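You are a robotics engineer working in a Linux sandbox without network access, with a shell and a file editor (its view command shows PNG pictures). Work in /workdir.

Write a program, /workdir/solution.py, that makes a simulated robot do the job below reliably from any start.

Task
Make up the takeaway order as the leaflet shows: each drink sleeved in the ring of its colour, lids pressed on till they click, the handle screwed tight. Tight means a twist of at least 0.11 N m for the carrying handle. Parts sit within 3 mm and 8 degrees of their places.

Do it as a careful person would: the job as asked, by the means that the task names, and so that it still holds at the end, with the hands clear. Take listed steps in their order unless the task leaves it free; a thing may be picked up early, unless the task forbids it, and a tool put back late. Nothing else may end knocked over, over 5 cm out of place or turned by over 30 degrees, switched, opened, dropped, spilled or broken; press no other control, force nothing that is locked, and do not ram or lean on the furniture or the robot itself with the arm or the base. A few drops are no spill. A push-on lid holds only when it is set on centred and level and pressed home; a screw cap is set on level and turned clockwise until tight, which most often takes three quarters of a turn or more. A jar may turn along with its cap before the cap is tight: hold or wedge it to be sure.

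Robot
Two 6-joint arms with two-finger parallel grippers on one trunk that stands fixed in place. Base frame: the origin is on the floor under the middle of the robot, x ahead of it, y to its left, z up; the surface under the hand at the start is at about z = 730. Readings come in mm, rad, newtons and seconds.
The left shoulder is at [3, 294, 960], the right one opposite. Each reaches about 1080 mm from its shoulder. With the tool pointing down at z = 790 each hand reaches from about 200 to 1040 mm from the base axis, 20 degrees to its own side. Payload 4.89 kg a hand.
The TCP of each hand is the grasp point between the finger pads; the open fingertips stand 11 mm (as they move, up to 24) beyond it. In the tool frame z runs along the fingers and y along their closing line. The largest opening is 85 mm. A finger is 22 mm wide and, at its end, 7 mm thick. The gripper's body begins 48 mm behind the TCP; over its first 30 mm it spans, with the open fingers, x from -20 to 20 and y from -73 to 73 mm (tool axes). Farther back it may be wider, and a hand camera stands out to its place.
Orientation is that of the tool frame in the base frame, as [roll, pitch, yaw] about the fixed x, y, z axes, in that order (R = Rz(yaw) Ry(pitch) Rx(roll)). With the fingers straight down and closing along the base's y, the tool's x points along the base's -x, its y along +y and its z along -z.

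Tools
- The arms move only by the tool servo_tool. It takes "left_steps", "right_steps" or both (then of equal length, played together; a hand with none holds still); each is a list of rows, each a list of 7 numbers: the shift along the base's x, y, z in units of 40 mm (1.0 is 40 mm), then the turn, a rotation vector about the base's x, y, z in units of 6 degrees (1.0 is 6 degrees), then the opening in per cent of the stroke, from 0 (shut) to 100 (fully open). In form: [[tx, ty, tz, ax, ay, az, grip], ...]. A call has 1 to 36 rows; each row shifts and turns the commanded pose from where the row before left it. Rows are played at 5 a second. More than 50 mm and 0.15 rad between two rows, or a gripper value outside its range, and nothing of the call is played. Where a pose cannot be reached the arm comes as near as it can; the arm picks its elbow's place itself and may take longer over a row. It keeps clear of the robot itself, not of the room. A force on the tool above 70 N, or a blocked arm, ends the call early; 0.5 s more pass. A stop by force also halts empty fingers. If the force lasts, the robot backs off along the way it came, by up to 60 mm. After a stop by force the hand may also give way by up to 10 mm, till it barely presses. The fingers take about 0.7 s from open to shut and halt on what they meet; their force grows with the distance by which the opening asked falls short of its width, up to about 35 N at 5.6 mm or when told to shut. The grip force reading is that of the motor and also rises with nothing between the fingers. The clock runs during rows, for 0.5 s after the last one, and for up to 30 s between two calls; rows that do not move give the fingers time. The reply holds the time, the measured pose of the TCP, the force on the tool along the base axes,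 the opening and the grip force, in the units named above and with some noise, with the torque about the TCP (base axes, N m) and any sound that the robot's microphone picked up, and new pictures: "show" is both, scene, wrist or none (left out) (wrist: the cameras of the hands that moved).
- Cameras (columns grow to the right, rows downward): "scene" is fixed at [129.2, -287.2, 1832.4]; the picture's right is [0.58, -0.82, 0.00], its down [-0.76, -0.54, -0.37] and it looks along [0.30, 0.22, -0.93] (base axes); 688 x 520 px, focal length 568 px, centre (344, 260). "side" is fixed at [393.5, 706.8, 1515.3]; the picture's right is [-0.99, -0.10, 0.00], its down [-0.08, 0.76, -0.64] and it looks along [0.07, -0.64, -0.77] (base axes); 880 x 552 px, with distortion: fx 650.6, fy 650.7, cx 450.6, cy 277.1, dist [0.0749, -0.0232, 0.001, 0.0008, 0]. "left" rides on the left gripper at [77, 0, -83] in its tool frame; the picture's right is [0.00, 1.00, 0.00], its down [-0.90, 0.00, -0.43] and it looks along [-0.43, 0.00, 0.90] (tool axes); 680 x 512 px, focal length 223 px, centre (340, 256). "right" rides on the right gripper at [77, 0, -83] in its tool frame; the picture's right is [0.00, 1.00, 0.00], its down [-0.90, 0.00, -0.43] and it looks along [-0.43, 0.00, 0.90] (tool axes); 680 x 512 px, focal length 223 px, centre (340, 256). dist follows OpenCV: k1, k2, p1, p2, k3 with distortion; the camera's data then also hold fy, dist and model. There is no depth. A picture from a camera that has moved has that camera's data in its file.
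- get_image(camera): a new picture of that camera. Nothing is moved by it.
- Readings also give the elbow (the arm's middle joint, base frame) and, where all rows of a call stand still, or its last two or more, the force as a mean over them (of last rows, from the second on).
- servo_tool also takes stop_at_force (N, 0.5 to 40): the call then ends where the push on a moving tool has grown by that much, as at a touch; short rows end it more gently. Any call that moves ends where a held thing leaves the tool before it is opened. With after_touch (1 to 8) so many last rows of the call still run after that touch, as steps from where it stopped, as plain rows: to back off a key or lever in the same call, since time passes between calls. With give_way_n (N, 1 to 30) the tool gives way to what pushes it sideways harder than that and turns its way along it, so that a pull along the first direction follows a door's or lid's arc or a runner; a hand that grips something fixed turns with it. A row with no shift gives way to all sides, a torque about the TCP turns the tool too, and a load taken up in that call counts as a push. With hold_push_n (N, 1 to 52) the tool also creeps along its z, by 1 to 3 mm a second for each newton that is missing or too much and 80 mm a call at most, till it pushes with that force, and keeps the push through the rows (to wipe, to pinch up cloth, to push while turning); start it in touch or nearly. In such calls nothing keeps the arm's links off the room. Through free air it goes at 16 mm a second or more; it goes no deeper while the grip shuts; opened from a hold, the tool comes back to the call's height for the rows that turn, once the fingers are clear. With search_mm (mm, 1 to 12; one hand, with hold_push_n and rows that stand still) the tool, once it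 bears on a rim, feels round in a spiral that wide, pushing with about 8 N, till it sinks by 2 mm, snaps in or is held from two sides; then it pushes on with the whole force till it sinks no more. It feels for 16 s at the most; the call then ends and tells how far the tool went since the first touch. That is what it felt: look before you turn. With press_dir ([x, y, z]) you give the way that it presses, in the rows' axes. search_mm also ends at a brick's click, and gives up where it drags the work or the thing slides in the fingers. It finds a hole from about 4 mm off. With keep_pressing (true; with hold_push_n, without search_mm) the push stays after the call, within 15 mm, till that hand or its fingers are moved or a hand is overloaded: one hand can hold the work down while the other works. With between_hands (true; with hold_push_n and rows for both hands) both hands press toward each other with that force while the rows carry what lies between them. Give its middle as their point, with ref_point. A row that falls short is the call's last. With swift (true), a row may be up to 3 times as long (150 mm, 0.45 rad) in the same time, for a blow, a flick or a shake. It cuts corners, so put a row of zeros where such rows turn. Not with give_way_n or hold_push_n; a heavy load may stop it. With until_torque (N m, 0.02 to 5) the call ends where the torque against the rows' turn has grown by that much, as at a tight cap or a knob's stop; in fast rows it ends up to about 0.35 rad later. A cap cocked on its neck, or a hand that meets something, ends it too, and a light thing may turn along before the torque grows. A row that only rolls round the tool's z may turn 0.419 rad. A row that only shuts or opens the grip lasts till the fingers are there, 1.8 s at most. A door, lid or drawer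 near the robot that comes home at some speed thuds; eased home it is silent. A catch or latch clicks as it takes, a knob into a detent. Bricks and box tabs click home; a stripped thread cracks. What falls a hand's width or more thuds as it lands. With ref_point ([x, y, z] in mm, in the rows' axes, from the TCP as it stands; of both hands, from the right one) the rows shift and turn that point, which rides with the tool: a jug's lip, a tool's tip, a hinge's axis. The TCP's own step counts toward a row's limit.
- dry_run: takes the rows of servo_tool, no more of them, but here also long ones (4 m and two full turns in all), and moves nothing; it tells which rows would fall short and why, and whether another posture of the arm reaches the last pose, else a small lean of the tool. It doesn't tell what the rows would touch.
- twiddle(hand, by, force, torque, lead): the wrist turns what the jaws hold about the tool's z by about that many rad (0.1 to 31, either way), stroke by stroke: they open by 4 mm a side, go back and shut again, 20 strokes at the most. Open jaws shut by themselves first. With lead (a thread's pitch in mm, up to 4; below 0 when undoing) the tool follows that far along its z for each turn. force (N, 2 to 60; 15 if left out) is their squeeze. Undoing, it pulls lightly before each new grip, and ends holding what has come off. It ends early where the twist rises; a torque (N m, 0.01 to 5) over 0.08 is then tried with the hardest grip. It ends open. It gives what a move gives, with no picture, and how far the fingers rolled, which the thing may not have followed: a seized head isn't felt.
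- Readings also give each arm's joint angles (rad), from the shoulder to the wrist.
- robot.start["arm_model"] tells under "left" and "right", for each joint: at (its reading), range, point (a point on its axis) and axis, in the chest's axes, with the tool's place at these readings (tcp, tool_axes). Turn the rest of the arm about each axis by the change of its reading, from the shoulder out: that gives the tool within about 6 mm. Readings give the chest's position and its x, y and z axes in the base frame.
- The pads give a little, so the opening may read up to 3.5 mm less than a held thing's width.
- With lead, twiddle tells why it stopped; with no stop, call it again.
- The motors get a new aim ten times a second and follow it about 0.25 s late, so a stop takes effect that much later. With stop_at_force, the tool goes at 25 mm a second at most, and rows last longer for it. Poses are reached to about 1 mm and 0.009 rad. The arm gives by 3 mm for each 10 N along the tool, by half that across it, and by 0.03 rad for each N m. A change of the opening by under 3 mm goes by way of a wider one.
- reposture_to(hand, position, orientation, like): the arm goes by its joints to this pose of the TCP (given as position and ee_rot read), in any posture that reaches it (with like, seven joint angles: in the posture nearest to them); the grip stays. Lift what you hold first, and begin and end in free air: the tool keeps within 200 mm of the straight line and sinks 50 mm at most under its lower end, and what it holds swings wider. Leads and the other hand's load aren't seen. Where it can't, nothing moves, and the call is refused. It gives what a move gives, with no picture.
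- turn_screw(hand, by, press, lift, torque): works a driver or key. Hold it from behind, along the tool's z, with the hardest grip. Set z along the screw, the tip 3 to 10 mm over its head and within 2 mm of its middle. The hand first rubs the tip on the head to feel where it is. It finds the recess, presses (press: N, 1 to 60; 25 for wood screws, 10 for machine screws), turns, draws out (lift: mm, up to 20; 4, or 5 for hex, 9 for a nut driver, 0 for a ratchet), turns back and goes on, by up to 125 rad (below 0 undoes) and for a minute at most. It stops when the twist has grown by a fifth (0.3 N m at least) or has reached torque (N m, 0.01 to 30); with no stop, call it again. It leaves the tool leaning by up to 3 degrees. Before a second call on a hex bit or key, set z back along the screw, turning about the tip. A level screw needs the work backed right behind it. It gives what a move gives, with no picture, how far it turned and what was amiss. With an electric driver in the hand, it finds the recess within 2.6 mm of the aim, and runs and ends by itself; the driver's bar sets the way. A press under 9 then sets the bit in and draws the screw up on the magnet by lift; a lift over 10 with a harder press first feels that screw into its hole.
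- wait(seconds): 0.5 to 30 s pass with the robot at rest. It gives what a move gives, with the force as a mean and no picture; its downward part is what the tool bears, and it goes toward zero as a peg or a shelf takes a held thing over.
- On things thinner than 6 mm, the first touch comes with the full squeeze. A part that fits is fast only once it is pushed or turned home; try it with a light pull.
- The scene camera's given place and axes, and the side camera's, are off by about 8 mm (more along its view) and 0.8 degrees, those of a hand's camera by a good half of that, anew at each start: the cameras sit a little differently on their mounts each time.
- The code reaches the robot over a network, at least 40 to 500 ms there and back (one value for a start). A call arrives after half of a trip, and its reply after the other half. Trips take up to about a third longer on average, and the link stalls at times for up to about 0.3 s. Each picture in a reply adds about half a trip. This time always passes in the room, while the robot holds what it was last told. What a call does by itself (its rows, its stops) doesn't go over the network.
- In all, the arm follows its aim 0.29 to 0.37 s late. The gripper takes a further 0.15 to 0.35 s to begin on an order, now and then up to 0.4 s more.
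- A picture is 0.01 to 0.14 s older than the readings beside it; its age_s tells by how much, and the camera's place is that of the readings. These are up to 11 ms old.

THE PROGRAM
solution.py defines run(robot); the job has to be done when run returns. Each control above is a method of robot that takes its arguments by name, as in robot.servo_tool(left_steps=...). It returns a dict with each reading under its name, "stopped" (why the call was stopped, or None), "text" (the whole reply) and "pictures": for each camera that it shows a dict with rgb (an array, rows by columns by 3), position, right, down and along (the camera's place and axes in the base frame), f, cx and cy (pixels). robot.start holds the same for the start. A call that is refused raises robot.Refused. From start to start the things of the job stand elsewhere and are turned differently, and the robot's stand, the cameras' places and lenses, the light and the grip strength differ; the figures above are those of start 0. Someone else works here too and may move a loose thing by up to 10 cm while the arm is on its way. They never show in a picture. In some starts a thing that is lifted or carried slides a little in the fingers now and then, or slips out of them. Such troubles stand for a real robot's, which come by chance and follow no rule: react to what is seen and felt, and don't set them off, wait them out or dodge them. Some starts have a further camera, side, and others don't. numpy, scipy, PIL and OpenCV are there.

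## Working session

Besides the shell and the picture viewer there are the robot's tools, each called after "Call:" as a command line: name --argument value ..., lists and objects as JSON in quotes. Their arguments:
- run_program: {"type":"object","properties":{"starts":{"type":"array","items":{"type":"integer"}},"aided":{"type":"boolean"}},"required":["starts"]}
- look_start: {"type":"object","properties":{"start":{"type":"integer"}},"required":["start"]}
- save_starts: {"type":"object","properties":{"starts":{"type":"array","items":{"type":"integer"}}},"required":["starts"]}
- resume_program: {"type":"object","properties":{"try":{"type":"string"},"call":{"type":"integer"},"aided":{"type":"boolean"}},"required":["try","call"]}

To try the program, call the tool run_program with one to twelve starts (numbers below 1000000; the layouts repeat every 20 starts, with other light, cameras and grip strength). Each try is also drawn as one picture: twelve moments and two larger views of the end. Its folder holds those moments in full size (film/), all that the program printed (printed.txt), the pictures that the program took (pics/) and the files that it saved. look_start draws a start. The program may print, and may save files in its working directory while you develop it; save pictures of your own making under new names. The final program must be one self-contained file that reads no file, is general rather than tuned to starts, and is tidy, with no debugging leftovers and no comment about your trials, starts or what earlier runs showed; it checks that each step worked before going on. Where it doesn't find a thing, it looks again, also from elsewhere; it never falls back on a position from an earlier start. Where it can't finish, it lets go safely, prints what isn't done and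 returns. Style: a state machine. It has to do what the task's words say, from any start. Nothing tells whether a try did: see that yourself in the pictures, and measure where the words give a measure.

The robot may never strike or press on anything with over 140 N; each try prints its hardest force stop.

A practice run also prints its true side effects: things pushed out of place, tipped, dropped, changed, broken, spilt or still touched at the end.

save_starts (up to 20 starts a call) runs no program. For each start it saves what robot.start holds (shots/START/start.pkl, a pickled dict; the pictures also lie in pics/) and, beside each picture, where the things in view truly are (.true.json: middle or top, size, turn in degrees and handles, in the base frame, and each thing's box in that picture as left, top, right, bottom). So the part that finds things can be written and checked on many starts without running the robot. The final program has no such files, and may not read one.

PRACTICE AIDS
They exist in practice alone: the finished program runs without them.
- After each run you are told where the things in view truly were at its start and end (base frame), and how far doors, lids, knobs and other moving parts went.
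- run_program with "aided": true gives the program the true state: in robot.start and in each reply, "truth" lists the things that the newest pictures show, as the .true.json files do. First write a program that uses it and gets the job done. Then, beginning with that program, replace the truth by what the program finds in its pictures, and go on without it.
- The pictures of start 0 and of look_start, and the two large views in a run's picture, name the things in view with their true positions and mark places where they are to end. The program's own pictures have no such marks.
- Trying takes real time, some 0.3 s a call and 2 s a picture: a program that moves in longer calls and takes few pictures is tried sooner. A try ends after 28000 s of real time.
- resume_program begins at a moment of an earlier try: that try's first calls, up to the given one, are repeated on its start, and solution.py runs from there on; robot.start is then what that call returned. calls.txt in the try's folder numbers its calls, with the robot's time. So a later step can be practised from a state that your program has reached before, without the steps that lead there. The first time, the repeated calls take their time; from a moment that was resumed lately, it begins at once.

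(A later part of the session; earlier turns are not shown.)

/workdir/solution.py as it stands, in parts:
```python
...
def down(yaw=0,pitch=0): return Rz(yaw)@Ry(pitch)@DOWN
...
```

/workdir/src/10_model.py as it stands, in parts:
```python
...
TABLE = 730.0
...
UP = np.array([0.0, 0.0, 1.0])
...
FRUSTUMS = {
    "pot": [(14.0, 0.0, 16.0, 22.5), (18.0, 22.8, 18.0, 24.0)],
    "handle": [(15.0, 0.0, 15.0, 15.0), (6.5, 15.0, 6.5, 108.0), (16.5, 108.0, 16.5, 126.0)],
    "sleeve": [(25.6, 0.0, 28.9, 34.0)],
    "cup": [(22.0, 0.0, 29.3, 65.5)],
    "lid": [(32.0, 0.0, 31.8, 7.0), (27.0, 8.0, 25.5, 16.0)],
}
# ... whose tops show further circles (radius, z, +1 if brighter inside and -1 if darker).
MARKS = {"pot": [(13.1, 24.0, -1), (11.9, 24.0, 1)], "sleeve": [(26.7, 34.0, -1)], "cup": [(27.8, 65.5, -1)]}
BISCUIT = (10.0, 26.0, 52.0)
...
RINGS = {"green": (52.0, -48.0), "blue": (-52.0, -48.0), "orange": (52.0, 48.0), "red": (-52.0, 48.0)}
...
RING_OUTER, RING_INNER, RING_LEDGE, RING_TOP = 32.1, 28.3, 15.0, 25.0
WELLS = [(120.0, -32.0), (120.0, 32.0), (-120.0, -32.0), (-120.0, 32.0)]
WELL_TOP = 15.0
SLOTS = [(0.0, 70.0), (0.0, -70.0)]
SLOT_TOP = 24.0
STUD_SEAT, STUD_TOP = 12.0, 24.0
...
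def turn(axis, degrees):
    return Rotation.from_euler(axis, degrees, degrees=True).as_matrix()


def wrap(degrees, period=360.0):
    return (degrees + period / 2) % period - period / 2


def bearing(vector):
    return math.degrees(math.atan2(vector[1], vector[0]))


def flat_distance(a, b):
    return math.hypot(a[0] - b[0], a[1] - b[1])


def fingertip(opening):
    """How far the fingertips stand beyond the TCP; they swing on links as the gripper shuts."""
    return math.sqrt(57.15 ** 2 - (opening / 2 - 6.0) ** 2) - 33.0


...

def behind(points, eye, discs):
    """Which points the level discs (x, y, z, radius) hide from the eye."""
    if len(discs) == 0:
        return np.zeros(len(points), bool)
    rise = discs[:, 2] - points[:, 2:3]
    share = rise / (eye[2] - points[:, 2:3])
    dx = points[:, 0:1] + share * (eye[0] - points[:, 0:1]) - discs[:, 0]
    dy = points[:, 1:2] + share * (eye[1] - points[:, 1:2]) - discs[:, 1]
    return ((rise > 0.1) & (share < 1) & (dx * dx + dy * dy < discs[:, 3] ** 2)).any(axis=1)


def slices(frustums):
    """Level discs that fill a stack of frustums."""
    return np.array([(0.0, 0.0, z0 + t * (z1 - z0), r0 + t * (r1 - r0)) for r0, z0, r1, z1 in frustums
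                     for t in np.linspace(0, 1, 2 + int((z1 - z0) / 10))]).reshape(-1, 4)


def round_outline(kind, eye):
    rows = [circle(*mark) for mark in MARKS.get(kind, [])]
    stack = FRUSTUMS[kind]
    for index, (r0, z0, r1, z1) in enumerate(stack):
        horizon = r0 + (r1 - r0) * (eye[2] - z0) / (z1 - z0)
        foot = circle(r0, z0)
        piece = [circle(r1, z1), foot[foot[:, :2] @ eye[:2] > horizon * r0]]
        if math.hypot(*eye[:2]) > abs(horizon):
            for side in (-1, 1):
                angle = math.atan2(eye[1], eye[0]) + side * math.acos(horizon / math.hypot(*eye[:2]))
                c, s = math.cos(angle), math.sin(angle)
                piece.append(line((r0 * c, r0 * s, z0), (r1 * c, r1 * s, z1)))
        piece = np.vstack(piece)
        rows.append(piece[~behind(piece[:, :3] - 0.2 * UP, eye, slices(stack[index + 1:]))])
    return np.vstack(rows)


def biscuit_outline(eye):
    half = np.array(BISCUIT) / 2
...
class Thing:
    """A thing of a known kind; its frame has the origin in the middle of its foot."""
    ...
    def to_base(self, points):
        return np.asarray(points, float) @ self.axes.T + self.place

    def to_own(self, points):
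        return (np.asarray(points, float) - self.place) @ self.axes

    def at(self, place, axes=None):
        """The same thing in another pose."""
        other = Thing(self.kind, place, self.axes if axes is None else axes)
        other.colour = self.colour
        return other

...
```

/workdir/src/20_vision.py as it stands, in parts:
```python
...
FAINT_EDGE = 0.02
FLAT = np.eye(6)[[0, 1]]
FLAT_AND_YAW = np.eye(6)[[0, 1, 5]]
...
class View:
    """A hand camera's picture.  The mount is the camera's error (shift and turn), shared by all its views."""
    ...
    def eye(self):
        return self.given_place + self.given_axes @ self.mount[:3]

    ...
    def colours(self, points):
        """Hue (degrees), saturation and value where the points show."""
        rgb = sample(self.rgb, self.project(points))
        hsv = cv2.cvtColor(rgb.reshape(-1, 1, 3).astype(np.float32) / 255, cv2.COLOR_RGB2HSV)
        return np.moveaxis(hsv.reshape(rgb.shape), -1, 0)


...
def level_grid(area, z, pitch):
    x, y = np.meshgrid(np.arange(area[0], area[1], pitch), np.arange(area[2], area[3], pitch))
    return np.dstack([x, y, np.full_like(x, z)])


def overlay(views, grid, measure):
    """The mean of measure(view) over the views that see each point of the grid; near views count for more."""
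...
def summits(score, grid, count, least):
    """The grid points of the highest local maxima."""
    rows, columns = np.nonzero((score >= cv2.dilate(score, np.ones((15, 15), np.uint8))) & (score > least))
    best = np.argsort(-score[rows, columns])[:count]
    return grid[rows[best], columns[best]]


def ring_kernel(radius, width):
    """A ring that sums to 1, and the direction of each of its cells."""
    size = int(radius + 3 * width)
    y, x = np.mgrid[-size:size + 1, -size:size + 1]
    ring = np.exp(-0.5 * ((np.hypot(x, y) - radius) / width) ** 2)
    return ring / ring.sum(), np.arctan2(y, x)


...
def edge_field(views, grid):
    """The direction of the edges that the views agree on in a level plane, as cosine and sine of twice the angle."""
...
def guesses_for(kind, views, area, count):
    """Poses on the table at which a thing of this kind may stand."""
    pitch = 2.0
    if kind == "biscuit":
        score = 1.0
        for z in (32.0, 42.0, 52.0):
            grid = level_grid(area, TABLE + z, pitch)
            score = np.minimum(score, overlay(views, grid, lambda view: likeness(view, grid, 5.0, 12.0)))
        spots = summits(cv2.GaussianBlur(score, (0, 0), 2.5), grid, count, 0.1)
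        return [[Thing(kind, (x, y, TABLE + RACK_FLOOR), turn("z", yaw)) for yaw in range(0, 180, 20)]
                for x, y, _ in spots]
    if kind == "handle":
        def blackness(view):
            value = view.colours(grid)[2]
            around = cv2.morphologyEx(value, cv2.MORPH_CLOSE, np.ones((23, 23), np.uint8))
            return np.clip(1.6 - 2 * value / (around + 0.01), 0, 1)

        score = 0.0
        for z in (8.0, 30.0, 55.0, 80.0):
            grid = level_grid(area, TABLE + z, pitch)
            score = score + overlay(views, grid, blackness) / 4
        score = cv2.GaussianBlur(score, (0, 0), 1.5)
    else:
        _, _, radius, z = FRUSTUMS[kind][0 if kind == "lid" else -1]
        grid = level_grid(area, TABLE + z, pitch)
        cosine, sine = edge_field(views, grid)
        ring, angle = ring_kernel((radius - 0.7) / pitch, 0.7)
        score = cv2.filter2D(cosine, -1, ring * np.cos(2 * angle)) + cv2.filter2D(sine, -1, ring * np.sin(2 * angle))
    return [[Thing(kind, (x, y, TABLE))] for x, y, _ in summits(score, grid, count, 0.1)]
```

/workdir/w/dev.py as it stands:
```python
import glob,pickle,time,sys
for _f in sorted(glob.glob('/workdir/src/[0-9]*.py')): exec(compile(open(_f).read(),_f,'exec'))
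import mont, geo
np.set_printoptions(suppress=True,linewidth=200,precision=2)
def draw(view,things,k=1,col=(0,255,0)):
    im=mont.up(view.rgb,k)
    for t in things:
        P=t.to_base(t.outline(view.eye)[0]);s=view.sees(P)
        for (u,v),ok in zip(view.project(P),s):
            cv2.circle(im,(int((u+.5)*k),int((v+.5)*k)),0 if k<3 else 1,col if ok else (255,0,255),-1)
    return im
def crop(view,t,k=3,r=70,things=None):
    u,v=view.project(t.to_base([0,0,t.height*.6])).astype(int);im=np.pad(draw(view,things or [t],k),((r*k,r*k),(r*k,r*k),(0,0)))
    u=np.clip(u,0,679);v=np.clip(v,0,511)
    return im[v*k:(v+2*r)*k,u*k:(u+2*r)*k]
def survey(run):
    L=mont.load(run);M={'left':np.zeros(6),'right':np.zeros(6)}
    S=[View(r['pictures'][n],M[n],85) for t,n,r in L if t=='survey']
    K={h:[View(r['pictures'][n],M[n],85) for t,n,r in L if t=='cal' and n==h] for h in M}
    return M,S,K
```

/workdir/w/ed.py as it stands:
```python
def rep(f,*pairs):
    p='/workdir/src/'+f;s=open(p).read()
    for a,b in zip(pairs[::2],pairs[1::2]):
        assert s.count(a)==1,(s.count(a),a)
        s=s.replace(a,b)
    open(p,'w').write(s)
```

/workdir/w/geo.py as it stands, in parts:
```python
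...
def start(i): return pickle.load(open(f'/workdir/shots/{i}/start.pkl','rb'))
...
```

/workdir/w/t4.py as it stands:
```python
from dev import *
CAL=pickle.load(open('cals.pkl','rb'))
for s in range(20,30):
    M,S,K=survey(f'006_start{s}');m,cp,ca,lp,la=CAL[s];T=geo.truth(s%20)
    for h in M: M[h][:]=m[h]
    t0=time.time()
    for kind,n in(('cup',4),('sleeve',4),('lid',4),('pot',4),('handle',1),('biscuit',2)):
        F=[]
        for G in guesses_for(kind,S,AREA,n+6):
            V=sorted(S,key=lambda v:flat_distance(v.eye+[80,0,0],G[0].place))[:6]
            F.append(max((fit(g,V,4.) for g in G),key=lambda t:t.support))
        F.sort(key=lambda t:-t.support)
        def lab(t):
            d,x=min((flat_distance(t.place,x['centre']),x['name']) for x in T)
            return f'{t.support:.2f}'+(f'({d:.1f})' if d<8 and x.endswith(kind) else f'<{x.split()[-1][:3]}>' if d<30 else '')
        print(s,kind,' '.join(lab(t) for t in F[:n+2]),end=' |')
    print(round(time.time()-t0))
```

View /workdir/w/a.png

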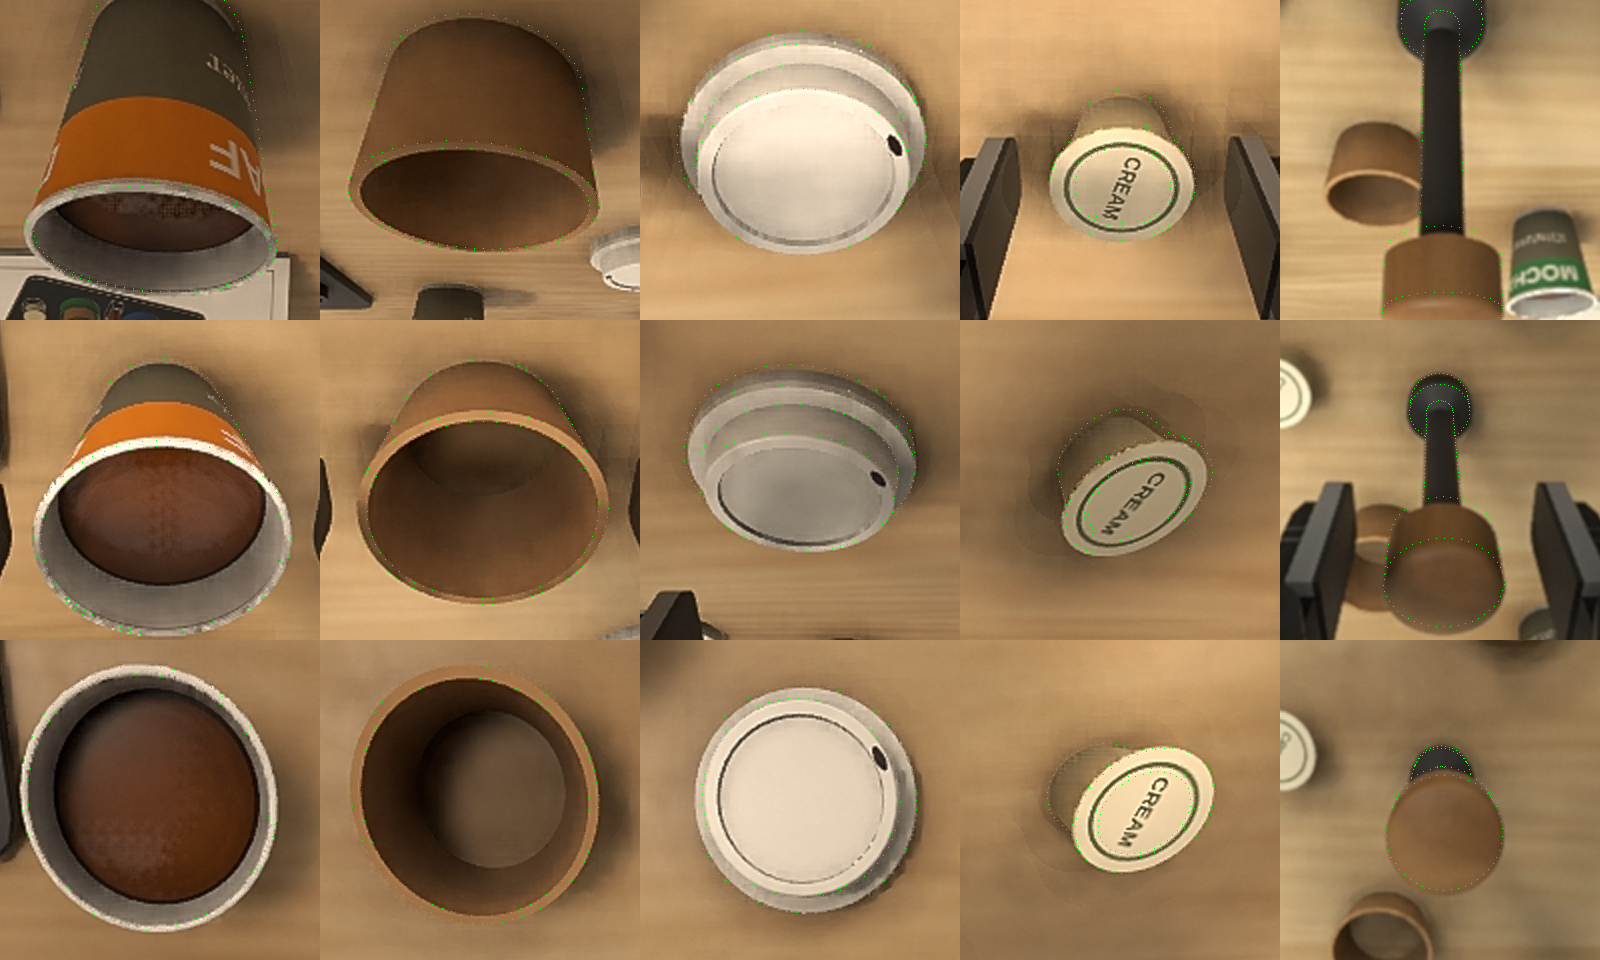

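```bash
cd /workdir/w; python3 - <<'E'
from ed import rep
rep('10_model.py',
'[(14.0, 0.0, 16.0, 22.5), (18.0, 22.8, 18.0, 24.0)]','[(13.2, 0.0, 15.7, 23.0), (18.0, 23.5, 18.0, 24.0)]',
'[(15.0, 0.0, 15.0, 15.0), (6.5, 15.0, 6.5, 108.0), (16.5, 108.0, 16.5, 126.0)]','[(16.5, 0.5, 16.5, 15.0), (6.5, 15.0, 6.5, 109.5), (16.5, 109.5, 16.5, 127.0)]',
'[(25.6, 0.0, 28.9, 34.0)]','[(25.1, 0.0, 29.0, 34.0)]',
'[(22.0, 0.0, 29.3, 65.5)]','[(21.1, 0.0, 26.0, 40.0), (26.0, 40.0, 29.5, 65.6)]',
'[(32.0, 0.0, 31.8, 7.0), (27.0, 8.0, 25.5, 16.0)]','[(31.7, 0.0, 31.6, 6.5), (26.8, 7.3, 25.4, 16.0)]',
'[(13.1, 24.0, -1), (11.9, 24.0, 1)], "sleeve": [(26.7,','[(14.4, 24.0, -1), (12.9, 24.0, 1)], "sleeve": [(26.5,',
'''def behind(points, eye, discs):
    """Which points the level discs (x, y, z, radius) hide from the eye."""''','''def behind(points, eye, discs, least_rise=0.1):
    """Which points the level discs (x, y, z, radius) hide from the eye."""''',
'(rise > 0.1)','(rise > least_rise)',
'''slices(stack[index + 1:]))])
    return np.vstack(rows)''','''slices(stack[index + 1:]))])
    rows = np.vstack(rows)
    if kind == "handle":  # It has no crisp edges inside its silhouette.
        rows = rows[~behind(rows[:, :3], eye, slices(stack) - [0, 0, 0, 0.3], -np.inf)]
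    return rows''')
rep('20_vision.py','''        score = 0.0
        for z in (8.0, 30.0, 55.0, 80.0):
            grid = level_grid(area, TABLE + z, pitch)
            score = score + overlay(views, grid, blackness) / 4
        score = cv2.GaussianBlur(score, (0, 0), 1.5)
    else:
        _, _, radius, z = FRUSTUMS[kind][0 if kind == "lid" else -1]
        grid = level_grid(area, TABLE + z, pitch)
        cosine, sine = edge_field(views, grid)
        ring, angle = ring_kernel((radius - 0.7) / pitch, 0.7)
        score = cv2.filter2D(cosine, -1, ring * np.cos(2 * angle)) + cv2.filter2D(sine, -1, ring * np.sin(2 * angle))
    return [[Thing(kind, (x, y, TABLE))] for x, y, _ in summits(score, grid, count, 0.1)]
''','''    score = 1.0
    for radius, z in TELLTALES[kind]:
        grid = level_grid(area, TABLE + z, pitch)
        cosine, sine = edge_field(views, grid)
        ring, angle = ring_kernel(radius / pitch, 0.7)
        match = cv2.filter2D(cosine, -1, ring * np.cos(2 * angle)) + cv2.filter2D(sine, -1, ring * np.sin(2 * angle))
        score = score * np.maximum(match, 0) ** (1 / len(TELLTALES[kind]))
    return [[Thing(kind, (x, y, TABLE))] for x, y, _ in summits(score, grid, count, 0.08)]
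''','''    if kind == "handle":
        def blackness(view):
            value = view.colours(grid)[2]
            around = cv2.morphologyEx(value, cv2.MORPH_CLOSE, np.ones((23, 23), np.uint8))
            return np.clip(1.6 - 2 * value / (around + 0.01), 0, 1)

''','','''FLAT = np''','''# The level circles (radius, z) by which round things are looked for.
TELLTALES = {"pot": [(17.5, 24.0)], "handle": [(17.0, 8.0), (17.0, 124.0)], "sleeve": [(27.5, 34.0)],
             "cup": [(28.8, 65.6)], "lid": [(31.5, 6.5)]}
FLAT = np''')
E
sed -i 's/^        F.sort/        F=[t for t in F if (abs(Thing("carrier",cp,ca).to_own(t.place)[:2])>[150,100]).any()];F.sort/; s/n+6/n+8/' t4.py; python3 t4.py | sed 's/([0-9.]*)/+/g; s/|2. /|/g'; python3 t5.py | grep -- '->' | cut -c1-70
```

```text
20 cup 0.91+ 0.86+ 0.85+ 0.83+ 0.31 0.30<bis> |sleeve 0.79+ 0.79+ 0.76+ 0.67+ 0.41<cup> 0.40<cup> |lid 0.92 0.91 0.89 0.87+ 0.52<sle> 0.50<sle> |pot 0.97+ 0.96+ 0.95+ 0.84+ 0.44<bis> 0.39<bis> |handle 0.97 0.32<cup> 0.31 |biscuit 0.80+ 0.73+ 0.48<sle> 0.43<cup> |10
21 cup 0.94+ 0.90+ 0.85+ 0.83+ 0.25 0.21 |sleeve 0.80+ 0.80+ 0.78+ 0.77+ 0.42<cup> 0.41<cup> |lid 0.90+ 0.89 0.87 0.86 0.51<sle> 0.51<sle> |pot 0.97+ 0.96+ 0.95+ 0.91+ 0.34<sle> 0.33<sle> |handle 0.98 0.27 0.25 |biscuit 0.81+ 0.73+ 0.42<cup> 0.38<sle> |9
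22 cup 0.80+ 0.73+ 0.73+ 0.70+ 0.32 0.31 |sleeve 0.78+ 0.75+ 0.71+ 0.71+ 0.46<cup> 0.39<cup> |lid 0.86 0.86 0.82 0.81+ 0.50<sle> 0.49<sle> |pot 0.88+ 0.86+ 0.80+ 0.70+ 0.37<bis> 0.36<bis> |handle 0.96 0.16<sle> |biscuit 0.73+ 0.62+ 0.39<cup> 0.38<cup> |9
23 cup 0.89+ 0.89+ 0.86+ 0.83+ 0.23<sle> 0.22 |sleeve 0.80+ 0.78+ 0.77+ 0.73+ 0.42<cup> 0.40<cup> |lid 0.92 0.91 0.81 0.80+ 0.52<sle> 0.52<sle> |pot 0.96+ 0.95+ 0.93+ 0.76+ 0.39<bis> 0.38<bis> |handle 0.97 0.33<bis> 0.26<sle> |biscuit 0.67+ 0.62+ 0.39<sle> 0.38<cup> |9
24 cup 0.77+ 0.69+ 0.69+ 0.58+ 0.26<lid> 0.18 |sleeve 0.74+ 0.73+ 0.68+ 0.67+ 0.39<cup> 0.35 |lid 0.85 0.83 0.83+ 0.79 0.51<sle> 0.48<sle> |pot 0.81+ 0.81+ 0.80+ 0.74+ 0.27<sle> 0.26<sle> |handle 0.92 0.40 0.31 |biscuit 0.71+ 0.65+ 0.39<sle> 0.37<sle> |9
25 cup 0.93+ 0.92+ 0.91+ 0.91+ 0.35 0.23 |sleeve 0.84+ 0.83+ 0.78+ 0.76+ 0.41<cup> 0.39<cup> |lid 0.90 0.90 0.80+ 0.78 0.56<sle> 0.54<sle> |pot 0.97+ 0.97+ 0.96+ 0.85+ 0.41<bis> 0.40<bis> |handle 0.94 0.37<pot> 0.36<bis> |biscuit 0.79+ 0.75+ 0.41 0.41<cup> |9
26 cup 0.89+ 0.88+ 0.67+ 0.59+ 0.24 0.17 |sleeve 0.84+ 0.84+ 0.67+ 0.64+ 0.42<cup> 0.40<cup> |lid 0.90+ 0.89 0.87 0.85 0.54<sle> 0.44<sle> |pot 0.96+ 0.95+ 0.83+ 0.80+ 0.33<sle> 0.32<sle> |handle 0.89 0.37 0.37<pot> |biscuit 0.67+ 0.61+ 0.54 0.48<cup> |9
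27 cup 0.90+ 0.88+ 0.77+ 0.64+ 0.37 0.30 |sleeve 0.82+ 0.76+ 0.75+ 0.71+ 0.40<cup> 0.34 |lid 0.89 0.88+ 0.87 0.81 0.55<sle> 0.49<sle> |pot 0.91+ 0.91+ 0.90+ 0.82+ 0.32<sle> 0.32<sle> |handle 0.97 0.27 0.21 |biscuit 0.64+ 0.61+ 0.42<cup> 0.41<cup> |8
28 cup 0.92+ 0.88+ 0.86+ 0.79+ 0.27 0.26 |sleeve 0.85+ 0.83+ 0.77+ 0.74+ 0.42<cup> 0.41<cup> |lid 0.82+ 0.81 0.80 0.78 0.56<sle> 0.53<sle> |pot 0.97+ 0.77+ 0.77+ 0.68+ 0.42<bis> 0.41<bis> |handle 0.97 0.40<bis> 0.30<cup> |biscuit 0.82+ 0.78+ 0.39<cup> 0.38<sle> |8
29 cup 0.83+ 0.75+ 0.62+ 0.60+ 0.28 0.28 |sleeve 0.81+ 0.79+ 0.70+ 0.69+ 0.38 0.35<cup> |lid 0.92+ 0.88 0.85 0.84 0.52<sle> 0.47<sle> |pot 0.95+ 0.94+ 0.89+ 0.78+ 0.35<bis> 0.32 |handle 0.94 0.44 0.27<sle> |biscuit 0.64+ 0.61+ 0.40<sle> 0.39<cup> |10
   cup (21.1, 0.0) -> 21.29 1.39 n 723 inl 0.61 w 0.75
   cup (26.0, 40.0) -> 26.14 41.32 n 1342 inl 0.67 w 0.71
   cup (27.8, 65.5) -> 27.82 65.6 n 876 inl 0.72 w 0.85
   cup (29.5, 65.6) -> 29.53 65.81 n 1126 inl 0.6 w 0.84
   sleeve (25.1, 0.0) -> 24.94 0.2 n 584 inl 0.61 w 0.71
   sleeve (26.5, 34.0) -> 26.47 34.16 n 974 inl 0.81 w 0.82
   sleeve (29.0, 34.0) -> 29.02 33.98 n 1298 inl 0.68 w 0.66
   lid (31.7, 0.0) -> 31.43 -0.37 n 418 inl 0.57 w 0.64
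   lid (31.6, 6.5) -> 31.5 6.23 n 726 inl 0.75 w 0.81
   lid (26.8, 7.3) -> 26.6 6.61 n 456 inl 0.62 w 0.65
   lid (25.4, 16.0) -> 25.32 15.92 n 796 inl 0.76 w 0.77
   pot (13.2, 0.0) -> 12.9 0.04 n 671 inl 0.64 w 0.61
   pot (15.7, 23.0) -> 15.81 22.99 n 184 inl 0.64 w 0.66
   pot (18.0, 23.5) -> 18.05 24.12 n 644 inl 0.86 w 0.88
   pot (12.9, 24.0) -> 12.83 24.33 n 1191 inl 0.84 w 0.83
   pot (14.4, 24.0) -> 14.46 24.36 n 1245 inl 0.84 w 0.82
   pot (18.0, 24.0) -> 18.04 24.15 n 1399 inl 0.84 w 0.85
   handle (16.5, 0.5) -> 16.53 1.08 n 141 inl 1.0 w 0.85
   handle (6.5, 15.0) -> 6.56 15.0 n 124 inl 1.0 w 0.88
   handle (16.5, 15.0) -> 16.45 14.59 n 140 inl 0.99 w 0.85
   handle (6.5, 109.5) -> 6.52 109.5 n 124 inl 1.0 w 0.88
   handle (16.5, 109.5) -> 16.62 110.34 n 121 inl 0.93 w 0.79
   handle (16.5, 127.0) -> 16.68 127.57 n 214 inl 0.89 w 0.71
```

```bash
cd /workdir/w; python3 - <<'E'
from ed import rep
rep('10_model.py',
'[(13.2, 0.0, 15.7, 23.0), (18.0, 23.5, 18.0, 24.0)]','[(13.0, 0.0, 15.8, 23.0), (18.0, 23.7, 18.0, 24.1)]',
'(6.5, 15.0, 6.5, 109.5), (16.5, 109.5, 16.5, 127.0)]','(6.5, 15.0, 6.5, 110.0), (16.6, 110.0, 16.6, 127.5)]',
'[(21.1, 0.0, 26.0, 40.0), (26.0, 40.0, 29.5, 65.6)]','[(21.2, 0.5, 26.1, 41.3), (26.1, 41.3, 29.5, 65.7)]',
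'[(31.7, 0.0, 31.6, 6.5), (26.8, 7.3, 25.4, 16.0)]','[(31.6, 0.0, 31.5, 6.3), (26.6, 6.8, 25.3, 16.0)]')
E
cat > ../src/30_arm.py <<'E'
# ---------------------------------------------------------------------------------------------------------------------
# Moving
# ---------------------------------------------------------------------------------------------------------------------

STROKE = 85.0
FINGERS_DOWN = np.diag([-1.0, 1.0, -1.0])


class Trouble(Exception):
    """A step did not go as planned."""


class Arm:
    """One arm, used with its fingers down.  At yaw 0 the camera is on the robot's side of the fingers."""

    def __init__(self, robot, name):
        self.robot, self.name = robot, name
        self.side = 1 if name == "left" else -1
        self.mount = np.zeros(6)
        self.read(robot.start)
        self.grip = min(STROKE, self.opening)
        model = robot.start["arm_model"][name]
        joints = np.array(model["point"] + [model["tcp"]], float) + robot.start["chest position"]
        hinge = np.array(model["axis"][1], float)
        self.root = joints[0]
        self.offset = abs((joints[5] - joints[0]) @ hinge)
        self.length = sum(np.linalg.norm(np.cross(joints[k + 1] - joints[k], hinge)) for k in (2, 3))
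        self.wrist, self.hand = (np.linalg.norm(joints[k + 1] - joints[k]) for k in (5, 6))

    def read(self, reply):
        self.reply = reply
        self.place = np.array(reply[f"{self.name}_position"], float)
        self.axes = Rotation.from_euler("xyz", reply[f"{self.name}_ee_rot"]).as_matrix()
        self.opening = float(reply[f"{self.name}_grip_width"])
        self.force = np.array(reply[f"{self.name}_contact_force"], float)
        self.moment = np.array(reply[f"{self.name}_moment"], float)
        return reply

    def heading(self, place):
        """The direction in which the arm points with its TCP there; also the middle of the wrist's range of yaw."""
        slant = math.asin(min(1.0, self.offset / flat_distance(place, self.root)))
        return bearing(np.subtract(place[:2], self.root[:2])) + self.side * math.degrees(slant)

    def spare_reach(self, place):
        """How much farther the arm could stretch with its TCP there."""
        out = math.sqrt(max(0.0, flat_distance(place, self.root) ** 2 - self.offset ** 2)) - self.wrist
        return self.length - math.hypot(out, place[2] + self.hand - self.root[2])

    @property
    def yaw(self):
        heading = self.heading(self.place)
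        return heading + wrap(bearing(-self.axes[:, 0]) - heading)

    def row(self, shift=(0, 0, 0), swing=(0, 0, 0)):
        return [*(float(v) / 40 for v in shift), *(float(v) / 6 for v in swing), float(100 * self.grip / STROKE)]

    def rows(self, poses, step=40.0):
        """Rows that lead from the measured pose through poses (place, yaw)."""
        place, yaw, rows = self.place, self.yaw, []
        lean = Rotation.from_matrix(turn("z", yaw) @ FINGERS_DOWN @ self.axes.T).as_rotvec(degrees=True)
        for goal, goal_yaw in poses:
            shift, swing = np.subtract(goal, place), (goal_yaw - yaw) * UP + lean
            count = max(1, math.ceil(np.linalg.norm(shift) / step), math.ceil(np.linalg.norm(swing) / 8.0))
            rows += [self.row(shift / count, swing / count)] * count
            place, yaw, lean = goal, goal_yaw, 0.0
        return rows

    def play(self, rows, **options):
        """Play rows until they end or something stops them, and return the reason for a stop."""
        for first in range(0, len(rows), 36):
            reply = self.read(self.robot.servo_tool(**{f"{self.name}_steps": rows[first:first + 36]}, **options))
            if "out of reach" in reply["text"]:
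                raise Trouble(f"the {self.name} arm fell short")
            if reply["stopped"]:
                return reply["stopped"]
        return None

    def follow(self, poses, step=40.0, **options):
        stopped = self.play(self.rows(poses, step), **options)
        if stopped:
            raise Trouble(stopped)

    def move(self, place, yaw=None, step=40.0, **options):
        self.follow([(place, self.yaw if yaw is None else yaw)], step, **options)

    def trim(self, place, yaw=None, tolerance=0.45, tries=8):
        """Correct the arm's own scatter in free air."""
        for _ in range(tries):
            if flat_distance(place, self.place) < tolerance and abs(place[2] - self.place[2]) < 2 * tolerance:
                return
            self.move(place, yaw)

    def sink(self, depth, force=3.0, step=1.0):
        """Go straight down by depth at the most, and tell whether something was touched."""
        count = max(1, math.ceil(depth / step))
        return self.play([self.row(-depth / count * UP)] * count, stop_at_force=force) is not None

    def set_grip(self, opening):
        self.grip = float(np.clip(opening, 0.0, STROKE))
        self.play([self.row()] * 2)

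    def rest(self, seconds=0.5):
        self.read(self.robot.wait(seconds=seconds))

    def look(self):
        self.play([self.row()], show="wrist")
        pictures = self.reply["pictures"]
        if self.name not in pictures:
            pictures = self.robot.get_image(camera=self.name)["pictures"]
        return View(pictures[self.name], self.mount, self.opening)


E
cat > xlib.py <<'E'
import pickle
LOG=[]
def P(*a):
    with open('out.txt','a') as f: print(*a,file=f)
np.set_printoptions(suppress=True,linewidth=200,precision=2)
def save(): pickle.dump(LOG,open('log.pkl','wb'))
def say(A,tag=''):
    r=A.reply;n=A.name
    P(tag,n[0],'t',r['clock'],A.place,'yaw %.1f'%A.yaw,'w',A.opening,r[n+'_grasp_force'],'F',A.force,'M',A.moment,(r['stopped'] or '')[11:90],*[(k,v) for k,v in r.items() if not k.startswith(('left_','right_','chest','left joints','right joints')) and k not in('text','stopped','clock','pictures','truth') and not k.startswith('stopped')])
def look(A,tag):
    A.rest();p=A.robot.get_image(camera=A.name)['pictures'][A.name]
    LOG.append((tag,A.name,p,A.opening,A.place.copy(),A.axes.copy()));return View(p,A.mount,A.opening)
def arms(robot):
    L=Arm(robot,'left');R=Arm(robot,'right')
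    L.mount[:]=[-1.26,-2.23,6.35,0.07,0.31,-0.06];R.mount[:]=[-2.61,-1.8,3.99,-0.44,0.35,-0.13]
    return L,R
def over(A,x,y,z,yaw,H=960):
    A.follow([([*A.place[:2],max(H,A.place[2])],A.yaw),([x,y,H],yaw),([x,y,z],yaw)],30)
def pick(A,t,tip,w,yaw=0,sq=6,H=900,touch=False):
    z=t.place[2]+tip+fingertip(w);A.grip=min(85,w+20)
    over(A,*t.place[:2],z+55,yaw,H);v=look(A,t.kind+'_pre');u=fit(t,[v],6)
    if u.support<.6:
        x,y=t.place[:2];u=max((fit(g,[v],4) for G in guesses_for(t.kind,[v],(x-130,x+130,y-130,y+130),4) for g in G),key=lambda t:t.support)
        P('moved',u.place,u.support);return pick(A,u,tip,w,yaw,sq,H,touch)
    t=u;P('--- pick',t.kind,t.place,'%.2f %.2f'%(t.yaw,t.support))
    if t.kind=='biscuit': yaw=yaw+wrap(t.yaw+90-yaw,180)
    if touch:
        A.set_grip(w+4);A.move([*t.place[:2],z+12],yaw);A.trim([*t.place[:2],z+12],yaw);A.move([*t.place[:2],z+3]);A.sink(6,2);say(A,'touch')
    else:
        A.move([*t.place[:2],z],yaw,15);A.trim([*t.place[:2],z],yaw)
    A.set_grip(w-sq);say(A,'grip')
    rel=(A.axes.T@(t.place-A.place),A.axes.T@t.axes)
    A.move(A.place+40*UP,step=10);inhand(A,t,rel,'lift')
    return t,rel
def inhand(A,t,rel,tag):
    v=look(A,t.kind+'_'+tag);g=t.at(A.place+A.axes@rel[0],A.axes@rel[1])
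    fr=np.array([np.r_[A.axes[:,0],0,0,0],np.r_[A.axes[:,2],0,0,0],np.r_[A.axes[:,1],0,0,0],np.r_[0,0,0,A.axes[:,1]]])
    u=fit(g,[v],4,fr);P('  inhand',tag,A.axes.T@(u.place-g.place),'tilt %.1f sup %.2f'%(u.tilt,u.support));return v
def place(A,t,rel,c,uv,entry,seat,yaw,H=900,rel_w=8,release=True):
    q=c.to_base([*uv,0]);z=TABLE+rel[0][2]
    over(A,*q[:2],z+entry+15,yaw,H);v=inhand(A,t,rel,'over')
    c2=fit(c,[v],3);P('  carrier',c2.place,'%.2f %.2f'%(c2.yaw,c2.support))
    p=q+(entry+3)*UP-A.axes@(rel[0]*[1,0,1]);A.move(p,yaw);A.trim(p,yaw)
    A.sink(entry-seat+8);say(A,'sunk');P('  foot',c.to_own(A.place+A.axes@rel[0]))
    if release:
        A.set_grip(A.opening+rel_w);say(A,'open');A.move(A.place+45*UP,step=15)
        v=look(A,t.kind+'_after');u=fit(t.at(q+seat*UP,c.axes),[v],3,np.eye(6)[:5]);P('  after',c.to_own(u.place),'tilt %.1f sup %.2f'%(u.tilt,u.support))
E
cat > e6.py <<'E'
def run(robot):
    L,R=arms(robot);c=Thing('carrier',[606.37,-56.82,730],turn('z',-93.07))
    try:
        t,rel=pick(L,Thing('biscuit',[425,-62,735],turn('z',-96)),30,10,-6)
        place(L,t,rel,c,SLOTS[0],SLOT_TOP,6,-3.07)
        t,rel=pick(L,Thing('pot',[402,31,730]),14,36)
        place(L,t,rel,c,WELLS[2],WELL_TOP,6,-40)
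        t,rel=pick(L,Thing('sleeve',[486,197.5,730]),18,58)
        place(L,t,rel,c,RINGS['blue'],RING_TOP,15,-60)
        t,rel=pick(L,Thing('cup',[398,266.5,730]),48,58,sq=7)
        place(L,t,rel,c,RINGS['blue'],49,6,-60)
        t,rel=pick(L,Thing('lid',[464,357.5,730]),7,53,touch=True)
        place(L,t,rel,c,RINGS['blue'],72,66,-60,release=False)
        for k in range(12):
            L.play([L.row(-UP)]+[L.row()]*3);say(L,'press')
            if L.force[2]>35: break
        L.set_grip(64);L.move(L.place+50*UP);v=look(L,'lid_after');u=fit(t.at(c.to_base([-52,-48,67])),[v],3,np.eye(6)[:5]);P('  after',c.to_own(u.place),u.tilt,u.support)
        over(L,450,450,1000,0,1000)
        t,rel=pick(R,Thing('handle',[476,-346.4,730]),110,33,H=960)
        place(R,t,rel,c,(0,0),STUD_TOP,12,150,H=990,release=False)
    finally: save()
E
cat ../src/[123]*.py xlib.py e6.py > ../solution.py
```

```text
(no output)
```

Call:
run_program --starts '[0]'

```text
start 0: the program ran to its end; ended at 231 s after 155 calls; force stops 0; side effects: order handle is still touched; picture: runs/007_start0/film.png
truly, at the start (base frame, mm): cup carrier middle [606.0, -57.0, 742.0], turned -93.0 degrees; cup sleeve middle [764.0, 326.0, 747.0], turned 90.0 degrees; espresso cup middle [598.0, -525.0, 763.0], turned 108.0 degrees; cream pot middle [621.0, 363.0, 742.0], turned 157.0 degrees; cup sleeve middle [388.0, -316.0, 747.0], turned -133.0 degrees; decaf cup middle [686.0, 146.0, 763.0], turned -83.0 degrees; cream pot middle [462.0, -426.0, 742.0], turned -41.0 degrees; cup sleeve middle [486.0, 197.0, 747.0], turned -146.0 degrees; macchiato cup middle [398.0, 266.0, 763.0], turned 96.0 degrees; cream pot middle [402.0, 31.0, 742.0], turned -18.0 degrees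; cup sleeve middle [567.0, -381.0, 747.0], turned 162.0 degrees; mocha cup middle [647.0, -270.0, 763.0], turned -147.0 degrees; cream pot middle [421.0, -216.0, 742.0], turned 157.0 degrees; wrapped biscuit middle [425.0, -62.0, 761.0], turned -96.0 degrees; wrapped biscuit middle [417.0, -141.0, 761.0], turned -96.0 degrees; sip lid middle [464.0, 357.0, 738.0], turned -153.0 degrees
truly, at the end (base frame, mm): cup carrier middle [606.0, -57.0, 742.0], turned -93.0 degrees; cup sleeve middle [764.0, 326.0, 747.0], turned 90.0 degrees; espresso cup middle [598.0, -525.0, 763.0], turned 108.0 degrees; cream pot middle [621.0, 363.0, 742.0], turned 157.0 degrees; cup sleeve middle [388.0, -316.0, 747.0], turned -133.0 degrees; decaf cup middle [686.0, 146.0, 763.0], turned -83.0 degrees; cream pot middle [462.0, -426.0, 742.0], turned -41.0 degrees; cup sleeve middle [562.0, -3.0, 762.0], turned 154.0 degrees; macchiato cup middle [562.0, -3.0, 770.0], turned 36.0 degrees; cream pot middle [581.0, 66.0, 749.0], turned -58.0 degrees; cup sleeve middle [567.0, -381.0, 747.0], turned 162.0 degrees; mocha cup middle [647.0, -270.0, 763.0], turned -147.0 degrees; cream pot middle [421.0, -216.0, 742.0], turned 157.0 degrees; wrapped biscuit middle [677.0, -60.0, 763.0], turned -93.0 degrees; wrapped biscuit middle [417.0, -141.0, 761.0], turned -96.0 degrees; sip lid middle [562.0, -3.0, 807.0], turned 148.0 degrees
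```

```bash
cd /workdir; tr -s ' ' < runs/007_start0/out.txt; tail -1 runs/007_start0/calls.txt
```

```text
--- pick biscuit [424.05 -60.82 735. ] -95.31 0.98
grip l t 13.6 [423.9 -61.1 789.4] yaw -5.5 w 10.1 18.9 F [0. 0.1 0. ] M [ 0.02 -0.01 0.03] 
 inhand lift [-6.16 0.32 6. ] tilt 0.4 sup 0.00
 inhand over [-4.6 -0.21 4.35] tilt 0.3 sup 1.00
 carrier [606.51 -57.01 730. ] -92.99 0.97
sunk l t 28.5 [675.2 -60.5 791.2] yaw -3.1 w 10.1 18.6 F [ 0.4 -0.9 1. ] M [-0.05 0.01 -0.03] row 22 (left hand): the force on the tool changed by as much as was asked; the 
 foot [-0.64 69.16 6.8 ]
open l t 30.1 [675.2 -60.5 791.2] yaw -3.1 w 17.8 0.0 F [-0.3 -0.3 0.7] M [-0.03 -0.01 -0.02] 
 after [-0.95 70.23 2.89] tilt 2.5 sup 0.98
--- pick pot [402.53 31.33 730. ] 0.00 0.99
grip l t 44.5 [402.2 31.3 767.4] yaw 0.1 w 35.5 26.7 F [ 0.1 0.8 -0.1] M [ 0.01 -0.02 0.01] 
 inhand lift [ 0.26 0.48 -0.19] tilt 0.4 sup 0.96
 inhand over [ 1.03 0.5 -0.91] tilt 0.2 sup 0.94
 carrier [606.74 -57.09 730. ] -92.96 0.88
sunk l t 65.0 [580.5 65.4 774.5] yaw -39.7 w 35.5 26.4 F [-0.5 -0.1 0.4] M [ 0.02 -0.01 0.03] row 15 (left hand): the force on the tool changed by as much as was asked; the 
 foot [-120.33 -31.89 7.1 ]
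open l t 66.6 [580.5 65.4 774.5] yaw -39.7 w 43.3 0.1 F [-0.2 -0.6 0.4] M [-0.02 -0.01 0. ] 
 after [-121.36 -32.08 7.34] tilt 0.6 sup 0.98
--- pick sleeve [485.81 197.98 730. ] 0.00 0.94
grip l t 78.8 [485.9 198.4 767.3] yaw 0.2 w 57.6 21.2 F [0.2 1.2 0.2] M [-0.03 0. 0. ] 
 inhand lift [-0.48 0.65 -0.07] tilt 0.2 sup 0.90
 inhand over [ 0.43 1.18 -0.11] tilt 0.3 sup 0.94
 carrier [606.73 -56.74 730. ] -92.94 0.87
sunk l t 95.0 [561.2 -2.6 782.4] yaw -59.9 w 57.6 21.1 F [0.4 0.2 1.7] M [-0.01 0.02 -0.03] row 15 (left hand): the force on the tool changed by as much as was asked; the 
 foot [-51.79 -48.41 15.1 ]
open l t 96.6 [561.2 -2.6 782.4] yaw -59.9 w 66.5 0.0 F [ 0.9 1. -0.1] M [0.02 0.01 0.01] 
 after [-52.52 -48.03 15.1 ] tilt 0.7 sup 0.98
--- pick cup [398.04 266.87 730. ] 0.00 0.92
grip l t 112.6 [397.3 266.6 797.1] yaw 0.1 w 58.0 34.4 F [-0.3 1. 0.2] M [-0.03 0.03 -0.01] 
 inhand lift [-0.67 0.47 0.2 ] tilt 1.4 sup 0.95
 inhand over [ 0.71 0.22 -0.54] tilt 0.6 sup 0.88
 carrier [606.59 -56.77 730. ] -92.96 0.59
sunk l t 137.8 [561.5 -1.5 804. ] yaw -60.0 w 58.0 34.0 F [ 0.1 -0.6 -1. ] M [0.01 0. 0. ] row 12 (left hand): the force on the tool changed by as much as was asked; the 
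 foot [-51.74 -46.99 6.91]
open l t 139.3 [561. -0.6 804.2] yaw -60.0 w 66.6 0.1 F [-0.6 0.5 -0.6] M [-0.03 0. 0. ] 
 after [-53.11 -47.38 7.83] tilt 0.3 sup 0.94
--- pick lid [464.24 357.83 730. ] 0.00 0.89
touch l t 161.3 [464. 357.7 755.4] yaw -0.1 w 57.4 0.0 F [ 0.1 1.1 -0.2] M [-0.03 -0.02 0.02] row 6 (left hand): the force on the tool changed by as much as was asked; the c
grip l t 163.1 [464.1 357.8 756.8] yaw -0.1 w 52.5 26.6 F [-1.2 1. 3.3] M [-0.06 0.04 0. ] 
 inhand lift [-0.8 0.49 3.18] tilt 2.2 sup 0.75
 inhand over [ 0.71 0.39 -0.54] tilt 0.4 sup 0.89
 carrier [606.48 -56.86 730. ] -92.96 0.77
sunk l t 177.3 [561.6 -2.4 825.7] yaw -59.9 w 52.5 26.9 F [0. 0.3 1.9] M [ 0.03 -0.01 0.03] row 9 (left hand): the force on the tool changed by as much as was asked; the c ('heard', 'snap')
 foot [-51.82 -47.61 68.9 ]
press l t 178.9 [561.6 -2.5 825.7] yaw -59.9 w 52.5 26.5 F [-1.1 0.1 2.5] M [ 0. -0.05 -0.02] 
press l t 180.5 [561.6 -2.5 825.7] yaw -59.9 w 52.5 26.8 F [-0.9 0.5 5.8] M [0.02 0. 0.02] 
press l t 182.1 [562.1 -2.4 825.7] yaw -59.9 w 52.5 26.8 F [-2.6 -0.6 7.8] M [-0.01 0.11 0.02] 
press l t 183.7 [562.1 -2.2 825.9] yaw -59.9 w 52.5 27.0 F [-2.8 -0.6 7.3] M [0.01 0.08 0. ] 
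press l t 185.3 [562.2 -2.4 825.8] yaw -59.9 w 52.5 26.6 F [-2. 1.3 11.2] M [0.06 0.06 0.02] 
press l t 186.9 [562.3 -2.6 825.8] yaw -59.9 w 52.5 26.5 F [-2.7 1.5 13. ] M [ 0.06 0.04 -0.01] 
press l t 188.5 [562.3 -2.8 825.6] yaw -59.9 w 52.5 26.7 F [-1.7 2.4 15.2] M [0.15 0.1 0.02] 
press l t 190.1 [562.2 -2.6 825.5] yaw -59.9 w 52.5 27.1 F [-1.6 -0.3 15.6] M [0. 0.07 0.04] 
press l t 191.6 [562.2 -2.6 825.5] yaw -59.9 w 52.5 26.9 F [-1.9 0.4 19.2] M [-0.02 0.07 0.01] 
press l t 193.2 [562.1 -2.8 825.5] yaw -59.9 w 52.5 27.6 F [-1.5 2.7 26.5] M [ 0.12 0.2 -0.02] 
press l t 194.8 [562.3 -2.8 825.4] yaw -59.9 w 52.5 26.3 F [-4. 1.6 25.9] M [ 0.07 0.15 -0.04] 
press l t 196.4 [562.4 -2.9 825.4] yaw -59.9 w 52.5 26.7 F [-4.4 1. 27.8] M [0.06 0.17 0.02] 
 after [-52.42 -47.29 69.77] 0.31896936311305113 0.8824810683727264
--- pick handle [ 476.69 -346.45 730. ] 0.00 0.96
grip r t 215.0 [ 476.5 -346.3 862.9] yaw -0.0 w 33.5 33.8 F [-0.1 -0.1 -0.6] M [ 0. -0.06 0.02] 
 inhand lift [ 0.23 0.51 -0.59] tilt 0.0 sup 0.96
 inhand over [-0.53 -0.14 -1.21] tilt 0.5 sup 0.74
 carrier [606.46 -56.67 730. ] -93.15 0.83
sunk r t 231.1 [606.5 -57.6 878.5] yaw 150.1 w 33.5 33.7 F [ 2.6 1. -2.2] M [-0.07 0.06 0.01] row 13 (right hand): the force on the tool changed by as much as was asked; the
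 foot [ 0.67 0.01 15.6 ]
155 231.1 s servo_tool
```

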